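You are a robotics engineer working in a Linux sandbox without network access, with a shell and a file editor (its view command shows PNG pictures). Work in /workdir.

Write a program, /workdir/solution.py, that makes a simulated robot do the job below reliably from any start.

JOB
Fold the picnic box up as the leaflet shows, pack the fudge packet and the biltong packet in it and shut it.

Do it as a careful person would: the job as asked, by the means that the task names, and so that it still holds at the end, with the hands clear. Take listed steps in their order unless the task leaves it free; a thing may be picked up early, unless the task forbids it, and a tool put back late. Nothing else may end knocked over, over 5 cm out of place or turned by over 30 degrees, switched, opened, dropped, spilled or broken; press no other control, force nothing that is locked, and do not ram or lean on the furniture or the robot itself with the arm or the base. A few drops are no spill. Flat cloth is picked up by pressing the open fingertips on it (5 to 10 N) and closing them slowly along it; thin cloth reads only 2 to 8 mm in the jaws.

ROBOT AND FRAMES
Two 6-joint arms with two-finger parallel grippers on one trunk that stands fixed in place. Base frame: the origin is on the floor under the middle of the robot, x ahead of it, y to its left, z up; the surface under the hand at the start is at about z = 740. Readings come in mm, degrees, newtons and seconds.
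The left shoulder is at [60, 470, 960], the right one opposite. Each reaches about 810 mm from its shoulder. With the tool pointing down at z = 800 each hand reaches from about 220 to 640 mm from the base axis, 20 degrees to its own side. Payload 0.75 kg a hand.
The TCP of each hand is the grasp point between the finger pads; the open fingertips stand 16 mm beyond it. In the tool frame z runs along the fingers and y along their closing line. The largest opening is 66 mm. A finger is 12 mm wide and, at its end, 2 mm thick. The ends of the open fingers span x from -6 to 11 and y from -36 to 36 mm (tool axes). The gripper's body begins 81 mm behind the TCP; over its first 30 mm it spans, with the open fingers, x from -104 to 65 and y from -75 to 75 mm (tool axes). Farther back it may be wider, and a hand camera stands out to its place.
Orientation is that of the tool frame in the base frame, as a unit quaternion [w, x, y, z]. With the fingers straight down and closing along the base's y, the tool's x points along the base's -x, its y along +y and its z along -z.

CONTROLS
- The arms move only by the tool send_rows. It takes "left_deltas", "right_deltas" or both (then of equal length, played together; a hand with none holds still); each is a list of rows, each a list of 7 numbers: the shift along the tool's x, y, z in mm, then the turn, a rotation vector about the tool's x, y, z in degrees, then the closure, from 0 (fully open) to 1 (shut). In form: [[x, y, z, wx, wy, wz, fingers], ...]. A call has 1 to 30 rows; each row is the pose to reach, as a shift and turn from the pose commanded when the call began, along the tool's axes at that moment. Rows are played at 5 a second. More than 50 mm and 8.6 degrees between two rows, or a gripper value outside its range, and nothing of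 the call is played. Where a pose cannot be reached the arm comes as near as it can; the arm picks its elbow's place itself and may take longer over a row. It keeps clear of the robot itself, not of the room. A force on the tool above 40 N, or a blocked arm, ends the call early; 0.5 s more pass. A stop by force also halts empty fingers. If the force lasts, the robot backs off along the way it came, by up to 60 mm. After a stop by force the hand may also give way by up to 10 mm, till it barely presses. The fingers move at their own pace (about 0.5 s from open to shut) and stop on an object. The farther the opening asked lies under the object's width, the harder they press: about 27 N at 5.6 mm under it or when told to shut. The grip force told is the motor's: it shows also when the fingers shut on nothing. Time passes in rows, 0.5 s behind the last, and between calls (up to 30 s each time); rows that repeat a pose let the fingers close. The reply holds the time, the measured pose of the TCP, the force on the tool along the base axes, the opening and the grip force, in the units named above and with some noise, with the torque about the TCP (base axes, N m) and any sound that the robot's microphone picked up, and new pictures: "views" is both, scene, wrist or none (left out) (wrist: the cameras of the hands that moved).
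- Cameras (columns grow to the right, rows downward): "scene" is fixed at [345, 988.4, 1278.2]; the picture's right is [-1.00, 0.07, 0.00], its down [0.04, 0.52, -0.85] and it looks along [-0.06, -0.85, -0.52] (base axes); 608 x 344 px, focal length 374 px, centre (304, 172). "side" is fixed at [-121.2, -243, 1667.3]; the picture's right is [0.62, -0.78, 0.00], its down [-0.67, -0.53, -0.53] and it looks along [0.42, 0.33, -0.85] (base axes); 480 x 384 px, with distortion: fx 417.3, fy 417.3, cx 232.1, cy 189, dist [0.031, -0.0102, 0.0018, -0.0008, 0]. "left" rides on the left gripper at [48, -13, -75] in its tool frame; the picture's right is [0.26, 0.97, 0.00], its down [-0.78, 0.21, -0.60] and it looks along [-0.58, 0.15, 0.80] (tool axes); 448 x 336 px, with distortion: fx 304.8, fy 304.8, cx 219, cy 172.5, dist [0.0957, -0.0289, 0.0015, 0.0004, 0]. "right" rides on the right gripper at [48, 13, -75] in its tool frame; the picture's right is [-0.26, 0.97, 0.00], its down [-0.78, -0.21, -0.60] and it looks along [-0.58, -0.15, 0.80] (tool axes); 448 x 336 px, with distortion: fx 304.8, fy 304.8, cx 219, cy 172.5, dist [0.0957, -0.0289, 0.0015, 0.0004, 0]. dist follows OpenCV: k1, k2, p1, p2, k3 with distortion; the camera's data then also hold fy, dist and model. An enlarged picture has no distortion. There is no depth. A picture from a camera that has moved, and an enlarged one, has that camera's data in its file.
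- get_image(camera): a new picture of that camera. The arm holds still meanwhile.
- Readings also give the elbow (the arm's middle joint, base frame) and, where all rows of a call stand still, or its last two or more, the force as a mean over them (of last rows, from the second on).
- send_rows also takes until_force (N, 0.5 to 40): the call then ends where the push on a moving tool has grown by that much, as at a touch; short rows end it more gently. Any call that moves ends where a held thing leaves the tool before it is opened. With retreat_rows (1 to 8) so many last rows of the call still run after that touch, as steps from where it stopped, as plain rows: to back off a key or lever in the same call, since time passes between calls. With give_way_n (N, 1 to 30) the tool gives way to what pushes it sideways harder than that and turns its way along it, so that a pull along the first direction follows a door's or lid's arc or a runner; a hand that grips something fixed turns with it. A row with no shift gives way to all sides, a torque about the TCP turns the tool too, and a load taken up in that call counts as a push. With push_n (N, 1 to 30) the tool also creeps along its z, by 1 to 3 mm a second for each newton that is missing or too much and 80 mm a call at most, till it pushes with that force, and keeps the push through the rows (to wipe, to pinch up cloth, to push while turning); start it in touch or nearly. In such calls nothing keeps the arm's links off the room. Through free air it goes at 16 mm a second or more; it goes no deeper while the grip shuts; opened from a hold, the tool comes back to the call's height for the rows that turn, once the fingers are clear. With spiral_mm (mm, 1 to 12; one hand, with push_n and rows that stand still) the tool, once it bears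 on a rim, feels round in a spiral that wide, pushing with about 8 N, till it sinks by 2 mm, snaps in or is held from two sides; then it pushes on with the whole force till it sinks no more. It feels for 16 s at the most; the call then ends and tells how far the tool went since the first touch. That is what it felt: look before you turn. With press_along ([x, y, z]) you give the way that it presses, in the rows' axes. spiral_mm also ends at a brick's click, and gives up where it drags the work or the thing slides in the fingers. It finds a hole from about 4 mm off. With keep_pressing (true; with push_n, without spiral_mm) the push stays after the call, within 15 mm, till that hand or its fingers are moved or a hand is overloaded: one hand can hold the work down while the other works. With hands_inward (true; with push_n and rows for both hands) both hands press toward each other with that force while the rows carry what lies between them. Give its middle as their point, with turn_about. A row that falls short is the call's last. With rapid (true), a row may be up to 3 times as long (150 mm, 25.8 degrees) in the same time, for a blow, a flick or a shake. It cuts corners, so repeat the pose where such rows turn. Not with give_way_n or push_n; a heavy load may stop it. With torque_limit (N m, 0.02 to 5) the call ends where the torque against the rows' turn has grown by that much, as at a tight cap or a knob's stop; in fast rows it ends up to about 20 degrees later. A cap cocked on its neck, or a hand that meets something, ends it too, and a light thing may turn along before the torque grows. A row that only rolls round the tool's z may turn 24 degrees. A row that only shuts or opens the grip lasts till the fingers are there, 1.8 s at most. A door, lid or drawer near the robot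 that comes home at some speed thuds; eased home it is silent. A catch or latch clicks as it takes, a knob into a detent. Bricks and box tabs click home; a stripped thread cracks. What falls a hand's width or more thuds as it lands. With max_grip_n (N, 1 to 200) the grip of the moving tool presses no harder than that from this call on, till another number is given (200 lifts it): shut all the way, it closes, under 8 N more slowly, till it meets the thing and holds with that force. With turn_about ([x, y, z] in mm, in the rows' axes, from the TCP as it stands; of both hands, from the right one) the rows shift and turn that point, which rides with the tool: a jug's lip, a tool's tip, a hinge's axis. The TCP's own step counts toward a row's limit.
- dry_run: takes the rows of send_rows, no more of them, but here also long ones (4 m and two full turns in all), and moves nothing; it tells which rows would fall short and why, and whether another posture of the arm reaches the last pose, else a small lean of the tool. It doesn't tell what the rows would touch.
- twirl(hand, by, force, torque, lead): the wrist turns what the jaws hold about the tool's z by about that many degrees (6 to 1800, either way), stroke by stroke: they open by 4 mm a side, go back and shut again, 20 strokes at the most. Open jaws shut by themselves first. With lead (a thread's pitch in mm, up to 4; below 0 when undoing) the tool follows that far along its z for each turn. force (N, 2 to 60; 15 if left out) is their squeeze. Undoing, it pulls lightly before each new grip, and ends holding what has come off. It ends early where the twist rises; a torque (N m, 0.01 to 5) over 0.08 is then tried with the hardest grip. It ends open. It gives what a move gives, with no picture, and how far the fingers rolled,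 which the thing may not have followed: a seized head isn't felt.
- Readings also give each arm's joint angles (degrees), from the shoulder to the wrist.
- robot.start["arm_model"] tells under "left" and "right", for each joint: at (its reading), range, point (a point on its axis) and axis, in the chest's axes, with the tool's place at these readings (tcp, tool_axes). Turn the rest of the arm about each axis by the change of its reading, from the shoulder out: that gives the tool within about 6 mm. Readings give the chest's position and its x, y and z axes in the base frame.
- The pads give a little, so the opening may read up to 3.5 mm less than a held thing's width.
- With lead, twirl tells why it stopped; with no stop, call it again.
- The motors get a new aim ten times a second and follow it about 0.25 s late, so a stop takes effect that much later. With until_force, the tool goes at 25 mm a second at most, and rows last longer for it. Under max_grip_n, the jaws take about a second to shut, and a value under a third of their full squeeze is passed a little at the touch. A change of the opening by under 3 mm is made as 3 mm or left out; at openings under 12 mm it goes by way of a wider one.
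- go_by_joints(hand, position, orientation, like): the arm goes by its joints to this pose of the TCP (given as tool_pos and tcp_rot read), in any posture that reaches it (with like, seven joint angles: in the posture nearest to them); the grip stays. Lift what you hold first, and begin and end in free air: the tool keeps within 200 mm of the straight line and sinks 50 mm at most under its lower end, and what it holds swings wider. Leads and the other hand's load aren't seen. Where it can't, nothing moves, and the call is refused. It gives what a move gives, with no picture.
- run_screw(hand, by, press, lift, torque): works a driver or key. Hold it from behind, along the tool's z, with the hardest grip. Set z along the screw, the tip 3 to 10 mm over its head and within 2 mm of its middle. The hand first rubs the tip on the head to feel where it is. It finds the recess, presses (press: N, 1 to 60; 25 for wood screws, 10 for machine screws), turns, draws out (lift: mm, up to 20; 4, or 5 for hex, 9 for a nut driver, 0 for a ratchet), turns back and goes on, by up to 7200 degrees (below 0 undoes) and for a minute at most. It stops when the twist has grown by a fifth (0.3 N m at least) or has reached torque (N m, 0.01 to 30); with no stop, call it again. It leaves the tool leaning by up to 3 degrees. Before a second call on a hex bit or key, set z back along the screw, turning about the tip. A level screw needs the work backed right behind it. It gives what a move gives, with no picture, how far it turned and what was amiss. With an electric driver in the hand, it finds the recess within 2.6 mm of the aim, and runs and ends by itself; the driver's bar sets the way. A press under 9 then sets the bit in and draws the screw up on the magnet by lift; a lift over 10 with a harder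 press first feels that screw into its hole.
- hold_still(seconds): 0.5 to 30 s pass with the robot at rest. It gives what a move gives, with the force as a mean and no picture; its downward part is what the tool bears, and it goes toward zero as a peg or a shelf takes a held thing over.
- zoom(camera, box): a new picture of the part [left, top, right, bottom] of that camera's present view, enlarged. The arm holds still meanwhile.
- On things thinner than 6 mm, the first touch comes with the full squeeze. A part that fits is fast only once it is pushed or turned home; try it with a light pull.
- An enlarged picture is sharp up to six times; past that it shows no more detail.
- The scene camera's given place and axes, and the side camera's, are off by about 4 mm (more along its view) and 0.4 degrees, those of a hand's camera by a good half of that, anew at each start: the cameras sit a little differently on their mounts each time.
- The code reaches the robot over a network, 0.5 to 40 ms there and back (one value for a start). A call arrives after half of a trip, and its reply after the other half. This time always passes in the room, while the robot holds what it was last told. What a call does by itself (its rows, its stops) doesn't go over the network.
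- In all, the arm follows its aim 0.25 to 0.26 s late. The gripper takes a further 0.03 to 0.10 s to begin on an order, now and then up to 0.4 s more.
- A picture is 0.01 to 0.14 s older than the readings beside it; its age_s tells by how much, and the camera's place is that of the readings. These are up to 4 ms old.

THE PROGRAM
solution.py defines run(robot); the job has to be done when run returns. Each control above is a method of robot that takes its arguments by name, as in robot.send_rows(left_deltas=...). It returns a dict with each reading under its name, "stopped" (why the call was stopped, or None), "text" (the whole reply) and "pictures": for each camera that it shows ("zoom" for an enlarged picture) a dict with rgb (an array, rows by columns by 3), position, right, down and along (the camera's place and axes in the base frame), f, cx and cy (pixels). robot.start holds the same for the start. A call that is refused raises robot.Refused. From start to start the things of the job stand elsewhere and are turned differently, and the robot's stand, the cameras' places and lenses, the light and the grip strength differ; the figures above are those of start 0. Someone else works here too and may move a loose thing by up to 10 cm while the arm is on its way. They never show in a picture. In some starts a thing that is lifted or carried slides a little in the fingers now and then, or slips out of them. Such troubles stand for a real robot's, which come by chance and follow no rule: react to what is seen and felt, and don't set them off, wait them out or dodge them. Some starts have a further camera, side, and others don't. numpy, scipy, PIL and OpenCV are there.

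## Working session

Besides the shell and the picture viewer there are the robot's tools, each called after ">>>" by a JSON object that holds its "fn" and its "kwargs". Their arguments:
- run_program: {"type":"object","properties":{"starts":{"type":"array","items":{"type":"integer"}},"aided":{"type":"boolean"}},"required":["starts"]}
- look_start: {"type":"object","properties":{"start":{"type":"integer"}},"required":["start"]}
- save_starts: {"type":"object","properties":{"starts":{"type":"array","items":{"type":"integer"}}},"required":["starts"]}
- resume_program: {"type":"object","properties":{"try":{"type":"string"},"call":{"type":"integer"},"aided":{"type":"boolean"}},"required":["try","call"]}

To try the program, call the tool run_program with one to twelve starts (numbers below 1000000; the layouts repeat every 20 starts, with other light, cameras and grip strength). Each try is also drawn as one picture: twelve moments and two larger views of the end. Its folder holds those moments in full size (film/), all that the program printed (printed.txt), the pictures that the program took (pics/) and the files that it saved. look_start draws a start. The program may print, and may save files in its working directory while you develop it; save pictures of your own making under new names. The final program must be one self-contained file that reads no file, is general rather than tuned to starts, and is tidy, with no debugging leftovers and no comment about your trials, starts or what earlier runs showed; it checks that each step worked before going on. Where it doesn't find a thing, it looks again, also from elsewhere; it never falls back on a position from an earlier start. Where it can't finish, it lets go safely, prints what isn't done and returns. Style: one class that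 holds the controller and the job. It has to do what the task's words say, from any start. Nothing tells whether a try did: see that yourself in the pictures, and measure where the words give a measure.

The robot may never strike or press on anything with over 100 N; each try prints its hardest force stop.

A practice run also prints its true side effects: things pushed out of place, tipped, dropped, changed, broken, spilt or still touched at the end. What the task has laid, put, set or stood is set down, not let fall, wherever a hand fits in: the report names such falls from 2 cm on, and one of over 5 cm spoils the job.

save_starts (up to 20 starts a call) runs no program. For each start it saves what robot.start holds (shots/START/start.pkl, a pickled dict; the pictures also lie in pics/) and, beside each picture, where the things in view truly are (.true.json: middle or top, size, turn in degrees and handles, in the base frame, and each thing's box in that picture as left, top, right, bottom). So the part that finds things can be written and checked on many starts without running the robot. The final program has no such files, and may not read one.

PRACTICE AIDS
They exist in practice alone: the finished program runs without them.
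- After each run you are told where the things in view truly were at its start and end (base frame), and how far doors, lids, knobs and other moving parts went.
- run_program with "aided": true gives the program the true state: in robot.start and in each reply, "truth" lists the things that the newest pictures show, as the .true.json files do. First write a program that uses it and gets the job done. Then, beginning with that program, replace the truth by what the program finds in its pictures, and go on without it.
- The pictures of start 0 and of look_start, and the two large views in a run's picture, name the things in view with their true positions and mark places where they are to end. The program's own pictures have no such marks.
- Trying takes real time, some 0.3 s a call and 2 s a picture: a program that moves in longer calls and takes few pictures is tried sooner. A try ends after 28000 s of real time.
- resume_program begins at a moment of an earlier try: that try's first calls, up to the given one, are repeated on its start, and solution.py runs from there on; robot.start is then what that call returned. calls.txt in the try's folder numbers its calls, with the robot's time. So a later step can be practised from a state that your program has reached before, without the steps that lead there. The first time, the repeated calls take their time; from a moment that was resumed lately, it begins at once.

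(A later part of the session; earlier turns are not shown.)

>>> {"fn": "run_program", "kwargs": {"starts": [0,1,2,3,5,7,8,12,13,15,17,19], "aided": true}}

```text
start 0: the program ran to its end; ended at 664 s after 385 calls; force stops 0; side effects: none; picture: runs/055_start0/film.png
truly, at the start (base frame, mm): picnic box middle [320.0, 197.0, 741.0], turned -6.0 degrees; fudge packet middle [229.0, -144.0, 751.0], turned -96.0 degrees; picnic box inside top [321.0, 199.0, 743.0], turned -6.0 degrees; biltong packet middle [352.0, -195.0, 751.0], turned 99.0 degrees; picnic box leaflet middle [574.0, 311.0, 873.0], turned -90.0 degrees; picnic box inner wall middle [301.0, 21.0, 741.0], turned to 0.0 degrees (shut 90.0, open 0.0); picnic box right back ear middle [446.0, 301.0, 741.0], turned to 0.0 degrees (shut 90.0, open 0.0); picnic box wall top middle [304.0, 50.0, 741.0], turned to -0.0 degrees (shut 90.0, open 0.0); picnic box right lid wing middle [449.0, 419.0, 741.0], turned to 0.0 degrees (shut 90.0, open 0.0); soap mould leaflet middle [576.0, -126.0, 873.0], turned 90.0 degrees; picnic box back wall middle [334.0, 315.0, 741.0], turned to -0.0 degrees (shut 90.0, open 0.0); picnic box front wall middle [307.0, 80.0, 741.0], turned to -0.0 degrees (shut 90.0, open 0.0); picnic box right front ear middle [420.0, 68.0, 741.0], turned to -0.0 degrees (shut 90.0, open 0.0); picnic box lid middle [346.0, 427.0, 741.0], turned to 0.0 degrees (shut 90.0, open 0.0); picnic box right side middle [433.0, 185.0, 741.0], turned to 0.0 degrees (shut 90.0, open 0.0); picnic box left front ear middle [195.0, 93.0, 741.0], turned to -0.0 degrees (shut 90.0, open 0.0)
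truly, at the end (base frame, mm): picnic box middle [376.0, 108.0, 742.0], turned 7.0 degrees; fudge packet middle [295.0, -304.0, 751.0], turned 180.0 degrees; picnic box inside top [376.0, 110.0, 743.0], turned 7.0 degrees; biltong packet middle [353.0, -227.0, 751.0], turned 180.0 degrees; picnic box right back ear middle [453.0, 236.0, 768.0], turned to -0.6 degrees (shut 90.0, open 0.0); picnic box inner wall middle [398.0, -68.0, 742.0], turned to 0.0 degrees (shut 90.0, open 0.0); picnic box wall top middle [395.0, -39.0, 742.0], turned to 0.2 degrees (shut 90.0, open 0.0); picnic box lid middle [348.0, 338.0, 741.0], turned to -0.0 degrees (shut 90.0, open 0.0); picnic box front wall middle [391.0, -9.0, 742.0], turned to 0.0 degrees (shut 90.0, open 0.0); picnic box back wall middle [362.0, 225.0, 742.0], turned to 0.0 degrees (shut 90.0, open 0.0); picnic box right front ear middle [482.0, 3.0, 768.0], turned to -0.6 degrees (shut 90.0, open 0.0); picnic box leaflet middle [574.0, 311.0, 873.0], turned -90.0 degrees; picnic box right lid wing middle [450.0, 354.0, 742.0], turned to 0.1 degrees (shut 90.0, open 0.0); picnic box left front ear middle [279.0, -22.0, 742.0], turned to 0.0 degrees (shut 90.0, open 0.0); soap mould leaflet middle [578.0, -126.0, 873.0], turned 90.0 degrees; picnic box left lid wing middle [246.0, 328.0, 742.0], turned to 0.1 degrees (shut 90.0, open 0.0)
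truly, parts that move: picnic box inner wall turns from 90 (shut) to 0 (open) degrees: 0 at the start, 0 to 0 on the way, 0 at the end; picnic box right back ear turns from 90 (shut) to 0 (open) degrees: 0 at the start, -11.1 to 0 on the way, -0.6 at the end; picnic box wall top turns from 90 (shut) to 0 (open) degrees: -0 at the start, -0 to 0.2 on the way, 0.2 at the end; picnic box right lid wing turns from 90 (shut) to 0 (open) degrees: 0 at the start, 0 to 0.1 on the way, 0.1 at the end; picnic box back wall turns from 90 (shut) to 0 (open) degrees: -0 at the start, -0 to -0 on the way, 0 at the end; picnic box front wall turns from 90 (shut) to 0 (open) degrees: -0 at the start, -0 to 0.1 on the way, 0 at the end; picnic box right front ear turns from 90 (shut) to 0 (open) degrees: -0 at the start, -11.2 to -0 on the way, -0.6 at the end; picnic box lid turns from 90 (shut) to 0 (open) degrees: 0 at the start, 0 to 0.1 on the way, -0 at the end
Stopped: the near side slips off the finger. Not done: fold the near side, fold the far side, fold the far front ear, fold the far back ear, fold the near front ear, fold the near back ear, clear the working area, roll the front wall over the ears, fold the back wall and the flap, fold the far wing, fold the near wing, lift the lid off the table, pack the biltong packet, pack the fudge packet, shut the lid.

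start 1: the program ran to its end; ended at 845 s after 468 calls; force stops 1, the hardest at 40 N; side effects: none; picture: runs/055_start1/film.png
truly, at the start (base frame, mm): picnic box middle [281.0, 186.0, 741.0], turned 19.0 degrees; fudge packet middle [292.0, -224.0, 751.0], turned 102.0 degrees; picnic box inside top [281.0, 187.0, 743.0], turned 19.0 degrees; biltong packet middle [397.0, -139.0, 751.0], turned -61.0 degrees; picnic box front wall middle [319.0, 74.0, 741.0], turned to -0.0 degrees (shut 90.0, open 0.0); picnic box wall top middle [328.0, 45.0, 741.0], turned to -0.0 degrees (shut 90.0, open 0.0); picnic box right front ear middle [426.0, 110.0, 741.0], turned to -0.0 degrees (shut 90.0, open 0.0); picnic box right side middle [388.0, 222.0, 741.0], turned to -0.0 degrees (shut 90.0, open 0.0); picnic box inner wall middle [338.0, 17.0, 741.0], turned to -0.0 degrees (shut 90.0, open 0.0); soap mould leaflet middle [576.0, -126.0, 873.0], turned 90.0 degrees; picnic box left front ear middle [211.0, 38.0, 741.0], turned to -0.0 degrees (shut 90.0, open 0.0); picnic box left side middle [174.0, 150.0, 741.0], turned to 0.0 degrees (shut 90.0, open 0.0); picnic box back wall middle [244.0, 298.0, 741.0], turned to -0.0 degrees (shut 90.0, open 0.0); picnic box right back ear middle [351.0, 333.0, 741.0], turned to 0.0 degrees (shut 90.0, open 0.0); picnic box leaflet middle [574.0, 311.0, 873.0], turned -90.0 degrees; picnic box left back ear middle [137.0, 261.0, 741.0], turned to 0.0 degrees (shut 90.0, open 0.0)
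truly, at the end (base frame, mm): picnic box middle [360.0, 56.0, 742.0], turned 2.0 degrees; fudge packet middle [273.0, -250.0, 751.0], turned 89.0 degrees; picnic box inside top [360.0, 58.0, 743.0], turned 2.0 degrees; biltong packet middle [392.0, -223.0, 751.0], turned 1.0 degrees; picnic box lid middle [352.0, 287.0, 741.0], turned to 0.0 degrees (shut 90.0, open 0.0); picnic box inner wall middle [367.0, -121.0, 742.0], turned to -0.1 degrees (shut 90.0, open 0.0); picnic box left front ear middle [305.0, -32.0, 770.0], turned to 93.1 degrees (shut 90.0, open 0.0); picnic box wall top middle [366.0, -92.0, 742.0], turned to 0.1 degrees (shut 90.0, open 0.0); picnic box right front ear middle [420.0, -29.0, 768.0], turned to 92.3 degrees (shut 90.0, open 0.0); picnic box right back ear middle [415.0, 141.0, 768.0], turned to 101.8 degrees (shut 90.0, open 0.0); picnic box back wall middle [356.0, 175.0, 741.0], turned to -0.0 degrees (shut 90.0, open 0.0); picnic box front wall middle [365.0, -62.0, 742.0], turned to 0.0 degrees (shut 90.0, open 0.0); picnic box left back ear middle [249.0, 163.0, 767.0], turned to -40.9 degrees (shut 90.0, open 0.0); picnic box right lid wing middle [454.0, 295.0, 742.0], turned to 0.1 degrees (shut 90.0, open 0.0); picnic box left lid wing middle [249.0, 287.0, 742.0], turned to 0.3 degrees (shut 90.0, open 0.0); picnic box leaflet middle [574.0, 311.0, 873.0], turned -90.0 degrees
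truly, parts that move: picnic box front wall turns from 90 (shut) to 0 (open) degrees: -0 at the start, -0 to 0.2 on the way, 0 at the end; picnic box wall top turns from 90 (shut) to 0 (open) degrees: -0 at the start, -0 to 0.2 on the way, 0.1 at the end; picnic box right front ear turns from 90 (shut) to 0 (open) degrees: -0 at the start, -78.9 to 172 on the way, 92.3 at the end; picnic box right side turns from 90 (shut) to 0 (open) degrees: -0 at the start, -0 to 161.4 on the way, 90.5 at the end; picnic box inner wall turns from 90 (shut) to 0 (open) degrees: -0 at the start, -0.1 to -0 on the way, -0.1 at the end; picnic box left front ear turns from 90 (shut) to 0 (open) degrees: -0 at the start, -78.9 to 172 on the way, 93.1 at the end; picnic box left side turns from 90 (shut) to 0 (open) degrees: 0 at the start, 0 to 161.4 on the way, 86.9 at the end; picnic box back wall turns from 90 (shut) to 0 (open) degrees: -0 at the start, -0.2 to 0.3 on the way, -0 at the end
Stopped: left hand out of reach, approached as far as the arm can: row 4 (row 4: the arm would meet the robot's body; short by 7.0 mm and 0.0 degrees). Not done: fold the near back ear, clear the working area, roll the front wall over the ears, fold the back wall and the flap, fold the far wing, fold the near wing, lift the lid off the table, pack the biltong packet, pack the fudge packet, shut the lid.

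start 2: the program ran to its end; ended at 1204 s after 699 calls; force stops 1, the hardest at 46 N; side effects: none; picture: runs/055_start2/film.png
truly, at the start (base frame, mm): picnic box middle [382.0, 243.0, 741.0], turned 18.0 degrees; fudge packet middle [344.0, -33.0, 751.0], turned -106.0 degrees; picnic box inside top [382.0, 245.0, 743.0], turned 18.0 degrees; biltong packet middle [508.0, -43.0, 751.0], turned -108.0 degrees; picnic box left front ear middle [310.0, 97.0, 741.0], turned to -0.0 degrees (shut 90.0, open 0.0); picnic box inner wall middle [436.0, 74.0, 741.0], turned to -0.0 degrees (shut 90.0, open 0.0); picnic box wall top middle [427.0, 102.0, 741.0], turned to -0.0 degrees (shut 90.0, open 0.0); picnic box right side middle [490.0, 277.0, 741.0], turned to -0.0 degrees (shut 90.0, open 0.0); picnic box right back ear middle [455.0, 389.0, 741.0], turned to 0.0 degrees (shut 90.0, open 0.0); picnic box front wall middle [418.0, 130.0, 741.0], turned to -0.0 degrees (shut 90.0, open 0.0); picnic box back wall middle [347.0, 356.0, 741.0], turned to -0.0 degrees (shut 90.0, open 0.0); picnic box leaflet middle [672.0, 412.0, 873.0], turned -90.0 degrees; picnic box right front ear middle [526.0, 165.0, 741.0], turned to -0.0 degrees (shut 90.0, open 0.0); picnic box left side middle [275.0, 209.0, 741.0], turned to 0.0 degrees (shut 90.0, open 0.0); picnic box left back ear middle [239.0, 321.0, 741.0], turned to 0.0 degrees (shut 90.0, open 0.0); picnic box right lid wing middle [410.0, 498.0, 741.0], turned to 0.0 degrees (shut 90.0, open 0.0)
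truly, at the end (base frame, mm): picnic box middle [358.0, -44.0, 741.0], turned 0.0 degrees; fudge packet middle [327.0, -43.0, 754.0], turned -90.0 degrees; picnic box inside top [358.0, -42.0, 743.0], turned 0.0 degrees; biltong packet middle [391.0, -41.0, 754.0], turned -90.0 degrees; picnic box wall top middle [358.0, -132.0, 795.0], turned to 81.3 degrees (shut 90.0, open 0.0); picnic box front wall middle [358.0, -135.0, 768.0], turned to 89.5 degrees (shut 90.0, open 0.0); picnic box inner wall middle [358.0, -128.0, 769.0], turned to 97.8 degrees (shut 90.0, open 0.0); picnic box lid flap middle [358.0, -124.0, 772.0], turned to 87.3 degrees (shut 90.0, open 0.0); picnic box right front ear middle [415.0, -132.0, 768.0], turned to 89.6 degrees (shut 90.0, open 0.0); picnic box left front ear middle [301.0, -132.0, 767.0], turned to 89.6 degrees (shut 90.0, open 0.0); picnic box lid middle [358.0, -36.0, 794.0], turned to 92.5 degrees (shut 90.0, open 0.0); picnic box right lid wing middle [439.0, -40.0, 773.0], turned to 92.5 degrees (shut 90.0, open 0.0); picnic box left lid wing middle [277.0, -40.0, 773.0], turned to 92.8 degrees (shut 90.0, open 0.0); picnic box right side middle [444.0, -43.0, 768.0], turned to 90.8 degrees (shut 90.0, open 0.0); picnic box left side middle [272.0, -44.0, 768.0], turned to 91.1 degrees (shut 90.0, open 0.0); picnic box back wall middle [358.0, 49.0, 768.0], turned to 87.7 degrees (shut 90.0, open 0.0)
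truly, parts that move: picnic box left front ear turns from 90 (shut) to 0 (open) degrees: -0 at the start, -78.9 to 172 on the way, 89.6 at the end; picnic box inner wall turns from 90 (shut) to 0 (open) degrees: -0 at the start, -0.5 to 103.8 on the way, 97.8 at the end; picnic box wall top turns from 90 (shut) to 0 (open) degrees: -0 at the start, -0.5 to 97.8 on the way, 81.3 at the end; picnic box right side turns from 90 (shut) to 0 (open) degrees: -0 at the start, -0 to 161.3 on the way, 90.8 at the end; picnic box right back ear turns from 90 (shut) to 0 (open) degrees: 0 at the start, -78.9 to 172 on the way, 90.6 at the end; picnic box front wall turns from 90 (shut) to 0 (open) degrees: -0 at the start, -0 to 90.8 on the way, 89.5 at the end; picnic box back wall turns from 90 (shut) to 0 (open) degrees: -0 at the start, -0 to 90.5 on the way, 87.7 at the end; picnic box right front ear turns from 90 (shut) to 0 (open) degrees: -0 at the start, -78.9 to 172 on the way, 89.6 at the end
The box is folded, packed and shut.

start 3: the program ran to its end; ended at 487 s after 291 calls; force stops 0; side effects: none; picture: runs/055_start3/film.png
truly, at the start (base frame, mm): picnic box middle [364.0, 154.0, 741.0], turned 9.0 degrees; fudge packet middle [314.0, -134.0, 751.0], turned -92.0 degrees; picnic box inside top [364.0, 156.0, 743.0], turned 9.0 degrees; biltong packet middle [428.0, -137.0, 751.0], turned -129.0 degrees; picnic box right back ear middle [458.0, 288.0, 741.0], turned to 0.0 degrees (shut 90.0, open 0.0); picnic box back wall middle [346.0, 271.0, 741.0], turned to -0.0 degrees (shut 90.0, open 0.0); picnic box leaflet middle [624.0, 361.0, 873.0], turned -90.0 degrees; picnic box right lid wing middle [430.0, 402.0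, 741.0], turned to 0.0 degrees (shut 90.0, open 0.0); picnic box right side middle [476.0, 172.0, 741.0], turned to 0.0 degrees (shut 90.0, open 0.0); picnic box lid middle [329.0, 383.0, 741.0], turned to 0.0 degrees (shut 90.0, open 0.0); picnic box inner wall middle [391.0, -21.0, 741.0], turned to -0.0 degrees (shut 90.0, open 0.0); picnic box wall top middle [387.0, 8.0, 741.0], turned to -0.0 degrees (shut 90.0, open 0.0); picnic box left front ear middle [270.0, 21.0, 741.0], turned to -0.0 degrees (shut 90.0, open 0.0); picnic box front wall middle [382.0, 37.0, 741.0], turned to -0.0 degrees (shut 90.0, open 0.0); picnic box left back ear middle [234.0, 253.0, 741.0], turned to 0.0 degrees (shut 90.0, open 0.0); picnic box left lid wing middle [227.0, 371.0, 741.0], turned to 0.0 degrees (shut 90.0, open 0.0)
truly, at the end (base frame, mm): picnic box middle [382.0, 92.0, 742.0], turned 5.0 degrees; fudge packet middle [302.0, -221.0, 751.0], turned 180.0 degrees; picnic box inside top [382.0, 94.0, 743.0], turned 5.0 degrees; biltong packet middle [429.0, -225.0, 751.0], turned 179.0 degrees; picnic box inner wall middle [396.0, -85.0, 742.0], turned to 0.0 degrees (shut 90.0, open 0.0); picnic box right back ear middle [464.0, 217.0, 768.0], turned to -0.8 degrees (shut 90.0, open 0.0); picnic box wall top middle [394.0, -55.0, 742.0], turned to 0.2 degrees (shut 90.0, open 0.0); picnic box lid middle [364.0, 323.0, 741.0], turned to 0.0 degrees (shut 90.0, open 0.0); picnic box front wall middle [392.0, -26.0, 742.0], turned to 0.0 degrees (shut 90.0, open 0.0); picnic box right front ear middle [483.0, -18.0, 768.0], turned to -0.8 degrees (shut 90.0, open 0.0); picnic box back wall middle [373.0, 210.0, 741.0], turned to -0.0 degrees (shut 90.0, open 0.0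); picnic box right lid wing middle [466.0, 335.0, 742.0], turned to 0.0 degrees (shut 90.0, open 0.0); picnic box left front ear middle [279.0, -34.0, 742.0], turned to 0.0 degrees (shut 90.0, open 0.0); picnic box left lid wing middle [261.0, 318.0, 742.0], turned to 0.0 degrees (shut 90.0, open 0.0); picnic box left back ear middle [260.0, 201.0, 742.0], turned to 0.0 degrees (shut 90.0, open 0.0); picnic box lid flap middle [356.0, 431.0, 742.0], turned to 0.0 degrees (shut 90.0, open 0.0)
truly, parts that move: picnic box right back ear turns from 90 (shut) to 0 (open) degrees: 0 at the start, -9.9 to 0.1 on the way, -0.8 at the end; picnic box back wall turns from 90 (shut) to 0 (open) degrees: -0 at the start, -0 to -0 on the way, -0 at the end; picnic box right lid wing turns from 90 (shut) to 0 (open) degrees: 0 at the start, 0 to 0.1 on the way, 0 at the end; picnic box right side turns from 90 (shut) to 0 (open) degrees: 0 at the start, 0 to 139.5 on the way, 79.9 at the end; picnic box lid turns from 90 (shut) to 0 (open) degrees: 0 at the start, 0 to 0.1 on the way, 0 at the end; picnic box inner wall turns from 90 (shut) to 0 (open) degrees: -0 at the start, -0 to -0 on the way, 0 at the end; picnic box wall top turns from 90 (shut) to 0 (open) degrees: -0 at the start, -0 to 0.2 on the way, 0.2 at the end; picnic box left front ear turns from 90 (shut) to 0 (open) degrees: -0 at the start, -0 to -0 on the way, 0 at the end
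Stopped: the near side slips off the finger. Not done: fold the near side, fold the far side, fold the far front ear, fold the far back ear, fold the near front ear, fold the near back ear, clear the working area, roll the front wall over the ears, fold the back wall and the flap, fold the far wing, fold the near wing, lift the lid off the table, pack the biltong packet, pack the fudge packet, shut the lid.

start 5: the program ran to its end; ended at 1262 s after 759 calls; force stops 0; side effects: none; picture: runs/055_start5/film.png
truly, at the start (base frame, mm): picnic box middle [385.0, 211.0, 741.0], turned -1.0 degrees; fudge packet middle [255.0, -66.0, 751.0], turned -107.0 degrees; picnic box inside top [385.0, 213.0, 743.0], turned -1.0 degrees; biltong packet middle [418.0, -70.0, 751.0], turned 179.0 degrees; picnic box back wall middle [388.0, 329.0, 741.0], turned to -0.0 degrees (shut 90.0, open 0.0); picnic box lid middle [391.0, 442.0, 741.0], turned to 0.0 degrees (shut 90.0, open 0.0); picnic box inner wall middle [381.0, 34.0, 741.0], turned to -0.0 degrees (shut 90.0, open 0.0); picnic box wall top middle [382.0, 63.0, 741.0], turned to -0.0 degrees (shut 90.0, open 0.0); picnic box left back ear middle [275.0, 331.0, 741.0], turned to 0.0 degrees (shut 90.0, open 0.0); picnic box left lid wing middle [289.0, 448.0, 741.0], turned to 0.0 degrees (shut 90.0, open 0.0); picnic box right back ear middle [501.0, 326.0, 741.0], turned to 0.0 degrees (shut 90.0, open 0.0); picnic box leaflet middle [624.0, 411.0, 873.0], turned -90.0 degrees; picnic box right lid wing middle [494.0, 443.0, 741.0], turned to 0.0 degrees (shut 90.0, open 0.0); picnic box front wall middle [382.0, 93.0, 741.0], turned to -0.0 degrees (shut 90.0, open 0.0); picnic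 box left front ear middle [269.0, 96.0, 741.0], turned to -0.0 degrees (shut 90.0, open 0.0); picnic box lid flap middle [394.0, 551.0, 741.0], turned to 0.0 degrees (shut 90.0, open 0.0)
truly, at the end (base frame, mm): picnic box middle [367.0, -42.0, 741.0], turned 0.0 degrees; fudge packet middle [331.0, -44.0, 754.0], turned -90.0 degrees; picnic box inside top [367.0, -40.0, 743.0], turned 0.0 degrees; biltong packet middle [398.0, -39.0, 754.0], turned -89.0 degrees; picnic box wall top middle [367.0, -130.0, 795.0], turned to 81.3 degrees (shut 90.0, open 0.0); picnic box front wall middle [367.0, -134.0, 768.0], turned to 89.5 degrees (shut 90.0, open 0.0); picnic box inner wall middle [367.0, -127.0, 769.0], turned to 97.8 degrees (shut 90.0, open 0.0); picnic box lid flap middle [367.0, -122.0, 767.0], turned to 86.8 degrees (shut 90.0, open 0.0); picnic box right front ear middle [424.0, -130.0, 768.0], turned to 89.6 degrees (shut 90.0, open 0.0); picnic box left front ear middle [310.0, -131.0, 768.0], turned to 89.6 degrees (shut 90.0, open 0.0); picnic box lid middle [367.0, -36.0, 792.0], turned to 93.2 degrees (shut 90.0, open 0.0); picnic box right lid wing middle [446.0, -38.0, 771.0], turned to 97.1 degrees (shut 90.0, open 0.0); picnic box right side middle [453.0, -42.0, 768.0], turned to 90.3 degrees (shut 90.0, open 0.0); picnic box left lid wing middle [287.0, -39.0, 771.0], turned to 98.0 degrees (shut 90.0, open 0.0); picnic box left side middle [280.0, -42.0, 768.0], turned to 90.3 degrees (shut 90.0, open 0.0); picnic box back wall middle [366.0, 50.0, 768.0], turned to 88.6 degrees (shut 90.0, open 0.0)
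truly, parts that move: picnic box back wall turns from 90 (shut) to 0 (open) degrees: -0 at the start, -0 to 90.5 on the way, 88.6 at the end; picnic box lid turns from 90 (shut) to 0 (open) degrees: 0 at the start, 0 to 93.2 on the way, 93.2 at the end; picnic box inner wall turns from 90 (shut) to 0 (open) degrees: -0 at the start, -1.2 to 111 on the way, 97.8 at the end; picnic box wall top turns from 90 (shut) to 0 (open) degrees: -0 at the start, -1.6 to 98.2 on the way, 81.3 at the end; picnic box left back ear turns from 90 (shut) to 0 (open) degrees: 0 at the start, -78.9 to 172 on the way, 92.3 at the end; picnic box left lid wing turns from 90 (shut) to 0 (open) degrees: 0 at the start, 0 to 165.4 on the way, 98 at the end; picnic box right back ear turns from 90 (shut) to 0 (open) degrees: 0 at the start, -78.9 to 172 on the way, 98.4 at the end; picnic box right lid wing turns from 90 (shut) to 0 (open) degrees: 0 at the start, 0 to 167.6 on the way, 97.1 at the end
The box is folded, packed and shut.

start 7: the program ran to its end; ended at 1075 s after 612 calls; force stops 2, the hardest at 40 N; side effects: none; picture: runs/055_start7/film.png
truly, at the start (base frame, mm): picnic box middle [311.0, 183.0, 741.0], turned 21.0 degrees; fudge packet middle [271.0, -107.0, 751.0], turned 130.0 degrees; picnic box inside top [311.0, 185.0, 743.0], turned 21.0 degrees; biltong packet middle [422.0, -116.0, 751.0], turned -23.0 degrees; picnic box leaflet middle [624.0, 361.0, 873.0], turned -90.0 degrees; picnic box right back ear middle [375.0, 333.0, 741.0], turned to 0.0 degrees (shut 90.0, open 0.0); picnic box inner wall middle [374.0, 17.0, 741.0], turned to -0.0 degrees (shut 90.0, open 0.0); picnic box wall top middle [364.0, 44.0,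 741.0], turned to -0.0 degrees (shut 90.0, open 0.0); picnic box right side middle [417.0, 223.0, 741.0], turned to -0.0 degrees (shut 90.0, open 0.0); picnic box left front ear middle [247.0, 33.0, 741.0], turned to -0.0 degrees (shut 90.0, open 0.0); picnic box front wall middle [353.0, 72.0, 741.0], turned to -0.0 degrees (shut 90.0, open 0.0); picnic box right lid wing middle [324.0, 439.0, 741.0], turned to 0.0 degrees (shut 90.0, open 0.0); picnic box back wall middle [269.0, 294.0, 741.0], turned to -0.0 degrees (shut 90.0, open 0.0); picnic box right front ear middle [459.0, 113.0, 741.0], turned to -0.0 degrees (shut 90.0, open 0.0); soap mould leaflet middle [626.0, -76.0, 873.0], turned 90.0 degrees; picnic box lid middle [230.0, 399.0, 741.0], turned to -0.0 degrees (shut 90.0, open 0.0)
truly, at the end (base frame, mm): picnic box middle [358.0, -52.0, 741.0], turned -1.0 degrees; fudge packet middle [323.0, -49.0, 754.0], turned -91.0 degrees; picnic box inside top [358.0, -50.0, 743.0], turned -1.0 degrees; biltong packet middle [393.0, -51.0, 754.0], turned 89.0 degrees; picnic box wall top middle [357.0, -140.0, 795.0], turned to 80.8 degrees (shut 90.0, open 0.0); picnic box front wall middle [357.0, -144.0, 768.0], turned to 89.5 degrees (shut 90.0, open 0.0); picnic box inner wall middle [357.0, -136.0, 769.0], turned to 98.3 degrees (shut 90.0, open 0.0); picnic box lid flap middle [357.0, -132.0, 771.0], turned to 88.2 degrees (shut 90.0, open 0.0); picnic box left front ear middle [300.0, -139.0, 768.0], turned to 89.6 degrees (shut 90.0, open 0.0); picnic box right front ear middle [414.0, -141.0, 768.0], turned to 89.6 degrees (shut 90.0, open 0.0); picnic box lid middle [358.0, -46.0, 794.0], turned to 91.8 degrees (shut 90.0, open 0.0); picnic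 box left lid wing middle [278.0, -48.0, 773.0], turned to 94.3 degrees (shut 90.0, open 0.0); picnic box right lid wing middle [439.0, -50.0, 773.0], turned to 94.9 degrees (shut 90.0, open 0.0); picnic box left side middle [272.0, -50.0, 768.0], turned to 89.9 degrees (shut 90.0, open 0.0); picnic box right side middle [445.0, -53.0, 768.0], turned to 90.3 degrees (shut 90.0, open 0.0); picnic box back wall middle [360.0, 40.0, 768.0], turned to 88.8 degrees (shut 90.0, open 0.0)
truly, parts that move: picnic box right back ear turns from 90 (shut) to 0 (open) degrees: 0 at the start, -78.9 to 172 on the way, 100.6 at the end; picnic box inner wall turns from 90 (shut) to 0 (open) degrees: -0 at the start, -1.3 to 107.5 on the way, 98.3 at the end; picnic box wall top turns from 90 (shut) to 0 (open) degrees: -0 at the start, -1.6 to 98.1 on the way, 80.8 at the end; picnic box right side turns from 90 (shut) to 0 (open) degrees: -0 at the start, -0 to 161.3 on the way, 90.3 at the end; picnic box left front ear turns from 90 (shut) to 0 (open) degrees: -0 at the start, -78.9 to 172 on the way, 89.6 at the end; picnic box front wall turns from 90 (shut) to 0 (open) degrees: -0 at the start, -0 to 90.8 on the way, 89.5 at the end; picnic box right lid wing turns from 90 (shut) to 0 (open) degrees: 0 at the start, 0 to 164.4 on the way, 94.9 at the end; picnic box back wall turns from 90 (shut) to 0 (open) degrees: -0 at the start, -0.2 to 90.8 on the way, 88.8 at the end
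The box is folded, packed and shut.

start 8: the program ran to its end; ended at 1154 s after 668 calls; force stops 0; side effects: none; picture: runs/055_start8/film.png
truly, at the start (base frame, mm): picnic box middle [259.0, 76.0, 741.0], turned 12.0 degrees; fudge packet middle [234.0, -258.0, 751.0], turned -68.0 degrees; picnic box inside top [259.0, 78.0, 743.0], turned 12.0 degrees; biltong packet middle [379.0, -287.0, 751.0], turned -66.0 degrees; picnic box right side middle [370.0, 100.0, 741.0], turned to -0.0 degrees (shut 90.0, open 0.0); picnic box right front ear middle [395.0, -14.0, 741.0], turned to -0.0 degrees (shut 90.0, open 0.0); picnic box right back ear middle [344.0, 215.0, 741.0], turned to 0.0 degrees (shut 90.0, open 0.0); picnic box front wall middle [285.0, -39.0, 741.0], turned to -0.0 degrees (shut 90.0, open 0.0); picnic box back wall middle [234.0, 192.0, 741.0], turned to -0.0 degrees (shut 90.0, open 0.0); picnic box wall top middle [291.0, -68.0, 741.0], turned to -0.0 degrees (shut 90.0, open 0.0); picnic box inner wall middle [297.0, -97.0, 741.0], turned to -0.0 degrees (shut 90.0, open 0.0); picnic box left side middle [149.0, 52.0, 741.0], turned to 0.0 degrees (shut 90.0, open 0.0); picnic box left front ear middle [174.0, -63.0, 741.0], turned to -0.0 degrees (shut 90.0, open 0.0); picnic box leaflet middle [574.0, 261.0, 873.0], turned -90.0 degrees; picnic box left back ear middle [124.0, 167.0, 741.0], turned to 0.0 degrees (shut 90.0, open 0.0); picnic box right lid wing middle [309.0, 328.0, 741.0], turned to 0.0 degrees (shut 90.0, open 0.0)
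truly, at the end (base frame, mm): picnic box middle [369.0, -49.0, 741.0], turned -1.0 degrees; fudge packet middle [335.0, -47.0, 754.0], turned -92.0 degrees; picnic box inside top [369.0, -47.0, 743.0], turned -1.0 degrees; biltong packet middle [400.0, -50.0, 754.0], turned -91.0 degrees; picnic box wall top middle [368.0, -137.0, 795.0], turned to 81.2 degrees (shut 90.0, open 0.0); picnic box lid flap middle [368.0, -129.0, 775.0], turned to 88.4 degrees (shut 90.0, open 0.0); picnic box front wall middle [368.0, -141.0, 768.0], turned to 89.5 degrees (shut 90.0, open 0.0); picnic box inner wall middle [368.0, -133.0, 769.0], turned to 98.0 degrees (shut 90.0, open 0.0); picnic box left front ear middle [311.0, -137.0, 768.0], turned to 89.6 degrees (shut 90.0, open 0.0); picnic box right front ear middle [425.0, -138.0, 768.0], turned to 89.6 degrees (shut 90.0, open 0.0); picnic box leaflet middle [574.0, 261.0, 873.0], turned -90.0 degrees; picnic box lid middle [369.0, -42.0, 796.0], turned to 91.3 degrees (shut 90.0, open 0.0); soap mould leaflet middle [576.0, -176.0, 873.0], turned 90.0 degrees; picnic box left lid wing middle [289.0, -45.0, 775.0], turned to 95.5 degrees (shut 90.0, open 0.0); picnic box right lid wing middle [449.0, -47.0, 775.0], turned to 95.8 degrees (shut 90.0, open 0.0); picnic box left side middle [283.0, -48.0, 768.0], turned to 90.6 degrees (shut 90.0, open 0.0)
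truly, parts that move: picnic box right side turns from 90 (shut) to 0 (open) degrees: -0 at the start, -0 to 161.5 on the way, 90.3 at the end; picnic box right front ear turns from 90 (shut) to 0 (open) degrees: -0 at the start, -78.9 to 172 on the way, 89.6 at the end; picnic box right back ear turns from 90 (shut) to 0 (open) degrees: 0 at the start, -78.9 to 172 on the way, 93.6 at the end; picnic box front wall turns from 90 (shut) to 0 (open) degrees: -0 at the start, -0.1 to 90.8 on the way, 89.5 at the end; picnic box back wall turns from 90 (shut) to 0 (open) degrees: -0 at the start, -0 to 90.6 on the way, 87.9 at the end; picnic box wall top turns from 90 (shut) to 0 (open) degrees: -0 at the start, -0.6 to 98.3 on the way, 81.2 at the end; picnic box inner wall turns from 90 (shut) to 0 (open) degrees: -0 at the start, -0.3 to 110.5 on the way, 98 at the end; picnic box left side turns from 90 (shut) to 0 (open) degrees: 0 at the start, 0 to 161.5 on the way, 90.6 at the end
The box is folded, packed and shut.

start 12: the program ran to its end; ended at 976 s after 547 calls; force stops 1, the hardest at 40 N; side effects: none; picture: runs/055_start12/film.png
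truly, at the start (base frame, mm): picnic box middle [375.0, 124.0, 741.0], turned 8.0 degrees; fudge packet middle [304.0, -193.0, 751.0], turned -94.0 degrees; picnic box inside top [375.0, 126.0, 743.0], turned 8.0 degrees; biltong packet middle [424.0, -258.0, 751.0], turned 177.0 degrees; picnic box left side middle [263.0, 109.0, 741.0], turned to 0.0 degrees (shut 90.0, open 0.0); picnic box front wall middle [391.0, 7.0, 741.0], turned to -0.0 degrees (shut 90.0, open 0.0); picnic box left front ear middle [279.0, -7.0, 741.0], turned to -0.0 degrees (shut 90.0, open 0.0); picnic box wall top middle [395.0, -22.0, 741.0], turned to -0.0 degrees (shut 90.0, open 0.0); picnic box inner wall middle [399.0, -52.0, 741.0], turned to -0.0 degrees (shut 90.0, open 0.0); picnic box right side middle [487.0, 140.0, 741.0], turned to 0.0 degrees (shut 90.0, open 0.0); picnic box back wall middle [359.0, 242.0, 741.0], turned to -0.0 degrees (shut 90.0, open 0.0); picnic box right front ear middle [503.0, 23.0, 741.0], turned to -0.0 degrees (shut 90.0, open 0.0); picnic box left back ear middle [247.0, 225.0, 741.0], turned to 0.0 degrees (shut 90.0, open 0.0); picnic box right back ear middle [471.0, 256.0, 741.0], turned to 0.0 degrees (shut 90.0, open 0.0); picnic box lid middle [344.0, 354.0, 741.0], turned to 0.0 degrees (shut 90.0, open 0.0); soap mould leaflet middle [676.0, -126.0, 873.0], turned 90.0 degrees
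truly, at the end (base frame, mm): picnic box middle [373.0, -49.0, 741.0], turned 0.0 degrees; fudge packet middle [339.0, -48.0, 754.0], turned -91.0 degrees; picnic box inside top [373.0, -48.0, 743.0], turned 0.0 degrees; biltong packet middle [405.0, -45.0, 754.0], turned -90.0 degrees; picnic box wall top middle [373.0, -138.0, 795.0], turned to 81.0 degrees (shut 90.0, open 0.0); picnic box lid flap middle [373.0, -130.0, 776.0], turned to 89.3 degrees (shut 90.0, open 0.0); picnic box front wall middle [373.0, -141.0, 768.0], turned to 89.5 degrees (shut 90.0, open 0.0); picnic box inner wall middle [373.0, -134.0, 769.0], turned to 98.1 degrees (shut 90.0, open 0.0); picnic box left front ear middle [316.0, -138.0, 767.0], turned to 89.6 degrees (shut 90.0, open 0.0); picnic box right front ear middle [429.0, -138.0, 767.0], turned to 89.6 degrees (shut 90.0, open 0.0); picnic box lid middle [373.0, -43.0, 796.0], turned to 90.4 degrees (shut 90.0, open 0.0); picnic box left lid wing middle [293.0, -47.0, 776.0], turned to 95.2 degrees (shut 90.0, open 0.0); picnic box right lid wing middle [453.0, -47.0, 776.0], turned to 96.1 degrees (shut 90.0, open 0.0); picnic box left side middle [287.0, -50.0, 768.0], turned to 91.4 degrees (shut 90.0, open 0.0); picnic box right side middle [459.0, -49.0, 768.0], turned to 91.4 degrees (shut 90.0, open 0.0); picnic box back wall middle [373.0, 43.0, 768.0], turned to 88.3 degrees (shut 90.0, open 0.0)
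truly, parts that move: picnic box left side turns from 90 (shut) to 0 (open) degrees: 0 at the start, 0 to 161.3 on the way, 91.4 at the end; picnic box front wall turns from 90 (shut) to 0 (open) degrees: -0 at the start, -0 to 90.8 on the way, 89.5 at the end; picnic box left front ear turns from 90 (shut) to 0 (open) degrees: -0 at the start, -78.9 to 172 on the way, 89.6 at the end; picnic box wall top turns from 90 (shut) to 0 (open) degrees: -0 at the start, -0.3 to 98 on the way, 81 at the end; picnic box inner wall turns from 90 (shut) to 0 (open) degrees: -0 at the start, -0.2 to 110.6 on the way, 98.1 at the end; picnic box right side turns from 90 (shut) to 0 (open) degrees: 0 at the start, 0 to 161.4 on the way, 91.4 at the end; picnic box back wall turns from 90 (shut) to 0 (open) degrees: -0 at the start, -0.2 to 90.7 on the way, 88.3 at the end; picnic box right front ear turns from 90 (shut) to 0 (open) degrees: -0 at the start, -78.9 to 172 on the way, 89.6 at the end
The box is folded, packed and shut.

start 13: the program ran to its end; ended at 1134 s after 625 calls; force stops 1, the hardest at 40 N; side effects: none; picture: runs/055_start13/film.png
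truly, at the start (base frame, mm): picnic box middle [371.0, 88.0, 741.0], turned -17.0 degrees; fudge packet middle [321.0, -250.0, 751.0], turned -107.0 degrees; picnic box inside top [372.0, 90.0, 743.0], turned -17.0 degrees; biltong packet middle [411.0, -328.0, 751.0], turned 89.0 degrees; picnic box left side middle [263.0, 122.0, 741.0], turned to 0.0 degrees (shut 90.0, open 0.0); picnic box back wall middle [407.0, 201.0, 741.0], turned to -0.0 degrees (shut 90.0, open 0.0); picnic box inner wall middle [318.0, -81.0, 741.0], turned to -0.0 degrees (shut 90.0, open 0.0); picnic box left back ear middle [299.0, 234.0, 741.0], turned to 0.0 degrees (shut 90.0, open 0.0); picnic box front wall middle [336.0, -25.0, 741.0], turned to 0.0 degrees (shut 90.0, open 0.0); picnic box wall top middle [327.0, -53.0, 741.0], turned to -0.0 degrees (shut 90.0, open 0.0); picnic box right side middle [479.0, 54.0, 741.0], turned to 0.0 degrees (shut 90.0, open 0.0); picnic box left front ear middle [228.0, 10.0, 741.0], turned to 0.0 degrees (shut 90.0, open 0.0); picnic box right front ear middle [444.0, -58.0, 741.0], turned to 0.0 degrees (shut 90.0, open 0.0); picnic box right back ear middle [514.0, 166.0, 741.0], turned to 0.0 degrees (shut 90.0, open 0.0); picnic box lid middle [440.0, 309.0, 741.0], turned to -0.0 degrees (shut 90.0, open 0.0); picnic box left lid wing middle [343.0, 343.0, 741.0], turned to 0.0 degrees (shut 90.0, open 0.0)
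truly, at the end (base frame, mm): picnic box middle [369.0, -55.0, 741.0], turned -1.0 degrees; fudge packet middle [336.0, -50.0, 754.0], turned -91.0 degrees; picnic box inside top [369.0, -53.0, 743.0], turned -1.0 degrees; biltong packet middle [400.0, -53.0, 754.0], turned 88.0 degrees; picnic box wall top middle [367.0, -143.0, 795.0], turned to 81.2 degrees (shut 90.0, open 0.0); picnic box front wall middle [367.0, -146.0, 768.0], turned to 89.5 degrees (shut 90.0, open 0.0); picnic box inner wall middle [367.0, -139.0, 769.0], turned to 97.9 degrees (shut 90.0, open 0.0); picnic box lid flap middle [367.0, -135.0, 772.0], turned to 88.2 degrees (shut 90.0, open 0.0); picnic box left front ear middle [311.0, -142.0, 767.0], turned to 89.6 degrees (shut 90.0, open 0.0); picnic box right front ear middle [424.0, -144.0, 767.0], turned to 89.6 degrees (shut 90.0, open 0.0); picnic box lid middle [369.0, -48.0, 794.0], turned to 91.8 degrees (shut 90.0, open 0.0); picnic box left lid wing middle [288.0, -50.0, 773.0], turned to 92.3 degrees (shut 90.0, open 0.0); picnic box right lid wing middle [450.0, -53.0, 773.0], turned to 92.9 degrees (shut 90.0, open 0.0); picnic box left side middle [283.0, -53.0, 768.0], turned to 91.4 degrees (shut 90.0, open 0.0); picnic box right side middle [455.0, -56.0, 768.0], turned to 91.4 degrees (shut 90.0, open 0.0); picnic box back wall middle [371.0, 38.0, 768.0], turned to 88.5 degrees (shut 90.0, open 0.0)
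truly, parts that move: picnic box left side turns from 90 (shut) to 0 (open) degrees: 0 at the start, 0 to 162.3 on the way, 91.4 at the end; picnic box back wall turns from 90 (shut) to 0 (open) degrees: -0 at the start, -0 to 90.8 on the way, 88.5 at the end; picnic box inner wall turns from 90 (shut) to 0 (open) degrees: -0 at the start, -0.1 to 110.3 on the way, 97.9 at the end; picnic box left back ear turns from 90 (shut) to 0 (open) degrees: 0 at the start, -78.9 to 172 on the way, 100.7 at the end; picnic box front wall turns from 90 (shut) to 0 (open) degrees: 0 at the start, 0 to 90.8 on the way, 89.5 at the end; picnic box wall top turns from 90 (shut) to 0 (open) degrees: -0 at the start, -0.3 to 98.5 on the way, 81.2 at the end; picnic box right side turns from 90 (shut) to 0 (open) degrees: 0 at the start, 0 to 160.9 on the way, 91.4 at the end; picnic box left front ear turns from 90 (shut) to 0 (open) degrees: 0 at the start, -78.9 to 172 on the way, 89.6 at the end
The box is folded, packed and shut.

start 15: the program ran to its end; ended at 1047 s after 592 calls; force stops 1, the hardest at 40 N; side effects: none; picture: runs/055_start15/film.png
truly, at the start (base frame, mm): picnic box middle [336.0, 21.0, 741.0], turned 0.0 degrees; fudge packet middle [317.0, -226.0, 751.0], turned -157.0 degrees; picnic box inside top [336.0, 23.0, 743.0], turned 0.0 degrees; biltong packet middle [338.0, -355.0, 751.0], turned -135.0 degrees; picnic box back wall middle [337.0, 139.0, 741.0], turned to -0.0 degrees (shut 90.0, open 0.0); picnic box right side middle [449.0, 20.0, 741.0], turned to 0.0 degrees (shut 90.0, open 0.0); picnic box left side middle [223.0, 22.0, 741.0], turned to 0.0 degrees (shut 90.0, open 0.0); picnic box right back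 ear middle [450.0, 138.0, 741.0], turned to 0.0 degrees (shut 90.0, open 0.0); picnic box inner wall middle [335.0, -157.0, 741.0], turned to -0.0 degrees (shut 90.0, open 0.0); picnic box front wall middle [335.0, -97.0, 741.0], turned to -0.0 degrees (shut 90.0, open 0.0); picnic box left back ear middle [224.0, 139.0, 741.0], turned to 0.0 degrees (shut 90.0, open 0.0); soap mould leaflet middle [626.0, -226.0, 873.0], turned 90.0 degrees; picnic box wall top middle [335.0, -127.0, 741.0], turned to -0.0 degrees (shut 90.0, open 0.0); picnic box right front ear middle [448.0, -97.0, 741.0], turned to -0.0 degrees (shut 90.0, open 0.0); picnic box left front ear middle [222.0, -96.0, 741.0], turned to -0.0 degrees (shut 90.0, open 0.0); picnic box lid middle [337.0, 252.0, 741.0], turned to 0.0 degrees (shut 90.0, open 0.0)
truly, at the end (base frame, mm): picnic box middle [365.0, -52.0, 741.0], turned 0.0 degrees; fudge packet middle [333.0, -46.0, 754.0], turned -90.0 degrees; picnic box inside top [365.0, -50.0, 743.0], turned 0.0 degrees; biltong packet middle [398.0, -51.0, 754.0], turned -90.0 degrees; picnic box wall top middle [365.0, -140.0, 795.0], turned to 82.1 degrees (shut 90.0, open 0.0); picnic box front wall middle [365.0, -143.0, 768.0], turned to 89.5 degrees (shut 90.0, open 0.0); picnic box inner wall middle [365.0, -136.0, 769.0], turned to 97.0 degrees (shut 90.0, open 0.0); picnic box lid flap middle [365.0, -132.0, 771.0], turned to 88.0 degrees (shut 90.0, open 0.0); picnic box right front ear middle [421.0, -140.0, 767.0], turned to 89.6 degrees (shut 90.0, open 0.0); picnic box left front ear middle [308.0, -140.0, 767.0], turned to 89.6 degrees (shut 90.0, open 0.0); picnic box lid middle [365.0, -45.0, 794.0], turned to 92.0 degrees (shut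 90.0, open 0.0); picnic box right lid wing middle [445.0, -49.0, 773.0], turned to 95.6 degrees (shut 90.0, open 0.0); picnic box left lid wing middle [286.0, -48.0, 773.0], turned to 97.2 degrees (shut 90.0, open 0.0); picnic box right side middle [451.0, -52.0, 768.0], turned to 91.4 degrees (shut 90.0, open 0.0); picnic box left side middle [279.0, -51.0, 768.0], turned to 91.4 degrees (shut 90.0, open 0.0); picnic box leaflet middle [624.0, 211.0, 873.0], turned -90.0 degrees
truly, parts that move: picnic box back wall turns from 90 (shut) to 0 (open) degrees: -0 at the start, -0.1 to 90.8 on the way, 88.6 at the end; picnic box right side turns from 90 (shut) to 0 (open) degrees: 0 at the start, 0 to 161.6 on the way, 91.4 at the end; picnic box left side turns from 90 (shut) to 0 (open) degrees: 0 at the start, 0 to 161.5 on the way, 91.4 at the end; picnic box right back ear turns from 90 (shut) to 0 (open) degrees: 0 at the start, -78.9 to 172 on the way, 100.6 at the end; picnic box inner wall turns from 90 (shut) to 0 (open) degrees: -0 at the start, -0.3 to 103.1 on the way, 97 at the end; picnic box front wall turns from 90 (shut) to 0 (open) degrees: -0 at the start, -0 to 90.8 on the way, 89.5 at the end; picnic box left back ear turns from 90 (shut) to 0 (open) degrees: 0 at the start, -78.9 to 172 on the way, 100.6 at the end; picnic box wall top turns from 90 (shut) to 0 (open) degrees: -0 at the start, -0.6 to 97.3 on the way, 82.1 at the end
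The box is folded, packed and shut.

start 17: the program ran to its end; ended at 1089 s after 623 calls; force stops 0; side effects: none; picture: runs/055_start17/film.png
truly, at the start (base frame, mm): picnic box middle [400.0, 122.0, 741.0], turned 0.0 degrees; fudge packet middle [361.0, -174.0, 751.0], turned 73.0 degrees; picnic box inside top [400.0, 123.0, 743.0], turned 0.0 degrees; biltong packet middle [479.0, -295.0, 751.0], turned 145.0 degrees; picnic box left side middle [287.0, 121.0, 741.0], turned to -0.0 degrees (shut 90.0, open 0.0); picnic box front wall middle [400.0, 3.0, 741.0], turned to -0.0 degrees (shut 90.0, open 0.0); picnic box left front ear middle [287.0, 4.0, 741.0], turned to -0.0 degrees (shut 90.0, open 0.0); picnic box wall top middle [400.0, -27.0, 741.0], turned to -0.0 degrees (shut 90.0, open 0.0); picnic box inner wall middle [400.0, -56.0, 741.0], turned to 0.0 degrees (shut 90.0, open 0.0); picnic box back wall middle [399.0, 240.0, 741.0], turned to -0.0 degrees (shut 90.0, open 0.0); picnic box left back ear middle [286.0, 239.0, 741.0], turned to 0.0 degrees (shut 90.0, open 0.0); picnic box right side middle [513.0, 122.0, 741.0], turned to 0.0 degrees (shut 90.0, open 0.0); picnic box right front ear middle [513.0, 4.0, 741.0], turned to -0.0 degrees (shut 90.0, open 0.0); soap mould leaflet middle [726.0, -176.0, 873.0], turned 90.0 degrees; picnic box right back ear middle [512.0, 239.0, 741.0], turned to 0.0 degrees (shut 90.0, open 0.0); picnic box lid middle [399.0, 353.0, 741.0], turned to 0.0 degrees (shut 90.0, open 0.0)
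truly, at the end (base frame, mm): picnic box middle [401.0, -48.0, 741.0], turned -1.0 degrees; fudge packet middle [368.0, -50.0, 754.0], turned 91.0 degrees; picnic box inside top [401.0, -47.0, 743.0], turned -1.0 degrees; biltong packet middle [435.0, -48.0, 754.0], turned 90.0 degrees; picnic box wall top middle [400.0, -137.0, 795.0], turned to 80.7 degrees (shut 90.0, open 0.0); picnic box front wall middle [400.0, -140.0, 768.0], turned to 89.5 degrees (shut 90.0, open 0.0); picnic box lid flap middle [400.0, -129.0, 772.0], turned to 88.3 degrees (shut 90.0, open 0.0); picnic box inner wall middle [400.0, -133.0, 769.0], turned to 98.5 degrees (shut 90.0, open 0.0); picnic box right front ear middle [457.0, -137.0, 767.0], turned to 89.6 degrees (shut 90.0, open 0.0); picnic box left front ear middle [343.0, -136.0, 768.0], turned to 89.6 degrees (shut 90.0, open 0.0); picnic box lid middle [401.0, -42.0, 794.0], turned to 91.6 degrees (shut 90.0, open 0.0); picnic box right lid wing middle [481.0, -46.0, 773.0], turned to 94.7 degrees (shut 90.0, open 0.0); picnic box left lid wing middle [321.0, -45.0, 774.0], turned to 96.0 degrees (shut 90.0, open 0.0); picnic box right side middle [487.0, -49.0, 768.0], turned to 91.4 degrees (shut 90.0, open 0.0); picnic box left side middle [315.0, -48.0, 768.0], turned to 90.3 degrees (shut 90.0, open 0.0); picnic box back wall middle [402.0, 44.0, 768.0], turned to 88.6 degrees (shut 90.0, open 0.0)
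truly, parts that move: picnic box left side turns from 90 (shut) to 0 (open) degrees: -0 at the start, -0 to 161.6 on the way, 90.3 at the end; picnic box front wall turns from 90 (shut) to 0 (open) degrees: -0 at the start, -0 to 90.8 on the way, 89.5 at the end; picnic box left front ear turns from 90 (shut) to 0 (open) degrees: -0 at the start, -78.9 to 172 on the way, 89.6 at the end; picnic box wall top turns from 90 (shut) to 0 (open) degrees: -0 at the start, -0.2 to 97.6 on the way, 80.7 at the end; picnic box inner wall turns from 90 (shut) to 0 (open) degrees: 0 at the start, -0.1 to 111.1 on the way, 98.5 at the end; picnic box back wall turns from 90 (shut) to 0 (open) degrees: -0 at the start, -0 to 90.8 on the way, 88.6 at the end; picnic box left back ear turns from 90 (shut) to 0 (open) degrees: 0 at the start, -78.9 to 172 on the way, 99 at the end; picnic box right side turns from 90 (shut) to 0 (open) degrees: 0 at the start, 0 to 161.4 on the way, 91.4 at the end
The box is folded, packed and shut.

start 19: the program ran to its end; ended at 1111 s after 633 calls; force stops 1, the hardest at 40 N; side effects: none; picture: runs/055_start19/film.png
truly, at the start (base frame, mm): picnic box middle [365.0, 109.0, 741.0], turned 34.0 degrees; fudge packet middle [371.0, -221.0, 751.0], turned 112.0 degrees; picnic box inside top [364.0, 111.0, 743.0], turned 34.0 degrees; biltong packet middle [483.0, -143.0, 751.0], turned -59.0 degrees; picnic box back wall middle [299.0, 208.0, 741.0], turned to -0.0 degrees (shut 90.0, open 0.0); picnic box left side middle [271.0, 46.0, 741.0], turned to 0.0 degrees (shut 90.0, open 0.0); picnic box left back ear middle [206.0, 144.0, 741.0], turned to 0.0 degrees (shut 90.0, open 0.0); picnic box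 right side middle [459.0, 172.0, 741.0], turned to -0.0 degrees (shut 90.0, open 0.0); picnic box right back ear middle [393.0, 270.0, 741.0], turned to 0.0 degrees (shut 90.0, open 0.0); picnic box lid middle [236.0, 302.0, 741.0], turned to -0.0 degrees (shut 90.0, open 0.0); picnic box front wall middle [431.0, 11.0, 741.0], turned to -0.0 degrees (shut 90.0, open 0.0); picnic box left lid wing middle [149.0, 247.0, 741.0], turned to 0.0 degrees (shut 90.0, open 0.0); picnic box left front ear middle [336.0, -51.0, 741.0], turned to -0.0 degrees (shut 90.0, open 0.0); picnic box wall top middle [447.0, -14.0, 741.0], turned to -0.0 degrees (shut 90.0, open 0.0); picnic box right lid wing middle [320.0, 362.0, 741.0], turned to 0.0 degrees (shut 90.0, open 0.0); picnic box right front ear middle [524.0, 75.0, 741.0], turned to -0.0 degrees (shut 90.0, open 0.0)
truly, at the end (base frame, mm): picnic box middle [366.0, -48.0, 741.0], turned 0.0 degrees; fudge packet middle [332.0, -44.0, 754.0], turned -89.0 degrees; picnic box inside top [366.0, -46.0, 743.0], turned 0.0 degrees; biltong packet middle [398.0, -45.0, 754.0], turned 90.0 degrees; picnic box wall top middle [366.0, -137.0, 795.0], turned to 80.8 degrees (shut 90.0, open 0.0); picnic box front wall middle [366.0, -140.0, 768.0], turned to 89.5 degrees (shut 90.0, open 0.0); picnic box inner wall middle [366.0, -133.0, 769.0], turned to 98.4 degrees (shut 90.0, open 0.0); picnic box lid flap middle [366.0, -129.0, 769.0], turned to 87.8 degrees (shut 90.0, open 0.0); picnic box left front ear middle [308.0, -136.0, 768.0], turned to 89.6 degrees (shut 90.0, open 0.0); picnic box right front ear middle [422.0, -137.0, 767.0], turned to 89.6 degrees (shut 90.0, open 0.0); picnic box lid middle [366.0, -42.0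, 793.0], turned to 92.2 degrees (shut 90.0, open 0.0); picnic box left lid wing middle [286.0, -45.0, 772.0], turned to 95.7 degrees (shut 90.0, open 0.0); picnic box right lid wing middle [446.0, -45.0, 772.0], turned to 95.2 degrees (shut 90.0, open 0.0); picnic box left side middle [279.0, -48.0, 768.0], turned to 90.0 degrees (shut 90.0, open 0.0); picnic box right side middle [452.0, -48.0, 768.0], turned to 91.4 degrees (shut 90.0, open 0.0); picnic box back wall middle [366.0, 44.0, 768.0], turned to 88.8 degrees (shut 90.0, open 0.0)
truly, parts that move: picnic box back wall turns from 90 (shut) to 0 (open) degrees: -0 at the start, -0 to 90.6 on the way, 88.8 at the end; picnic box left side turns from 90 (shut) to 0 (open) degrees: 0 at the start, 0 to 162.3 on the way, 90 at the end; picnic box left back ear turns from 90 (shut) to 0 (open) degrees: 0 at the start, -78.9 to 172 on the way, 100.9 at the end; picnic box right side turns from 90 (shut) to 0 (open) degrees: -0 at the start, -0 to 161.5 on the way, 91.4 at the end; picnic box right back ear turns from 90 (shut) to 0 (open) degrees: 0 at the start, -78.9 to 172 on the way, 93.2 at the end; picnic box lid turns from 90 (shut) to 0 (open) degrees: -0 at the start, -0 to 92.2 on the way, 92.2 at the end; picnic box front wall turns from 90 (shut) to 0 (open) degrees: -0 at the start, -0 to 90.8 on the way, 89.5 at the end; picnic box left lid wing turns from 90 (shut) to 0 (open) degrees: 0 at the start, 0 to 165.6 on the way, 95.7 at the end
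The box is folded, packed and shut.
```

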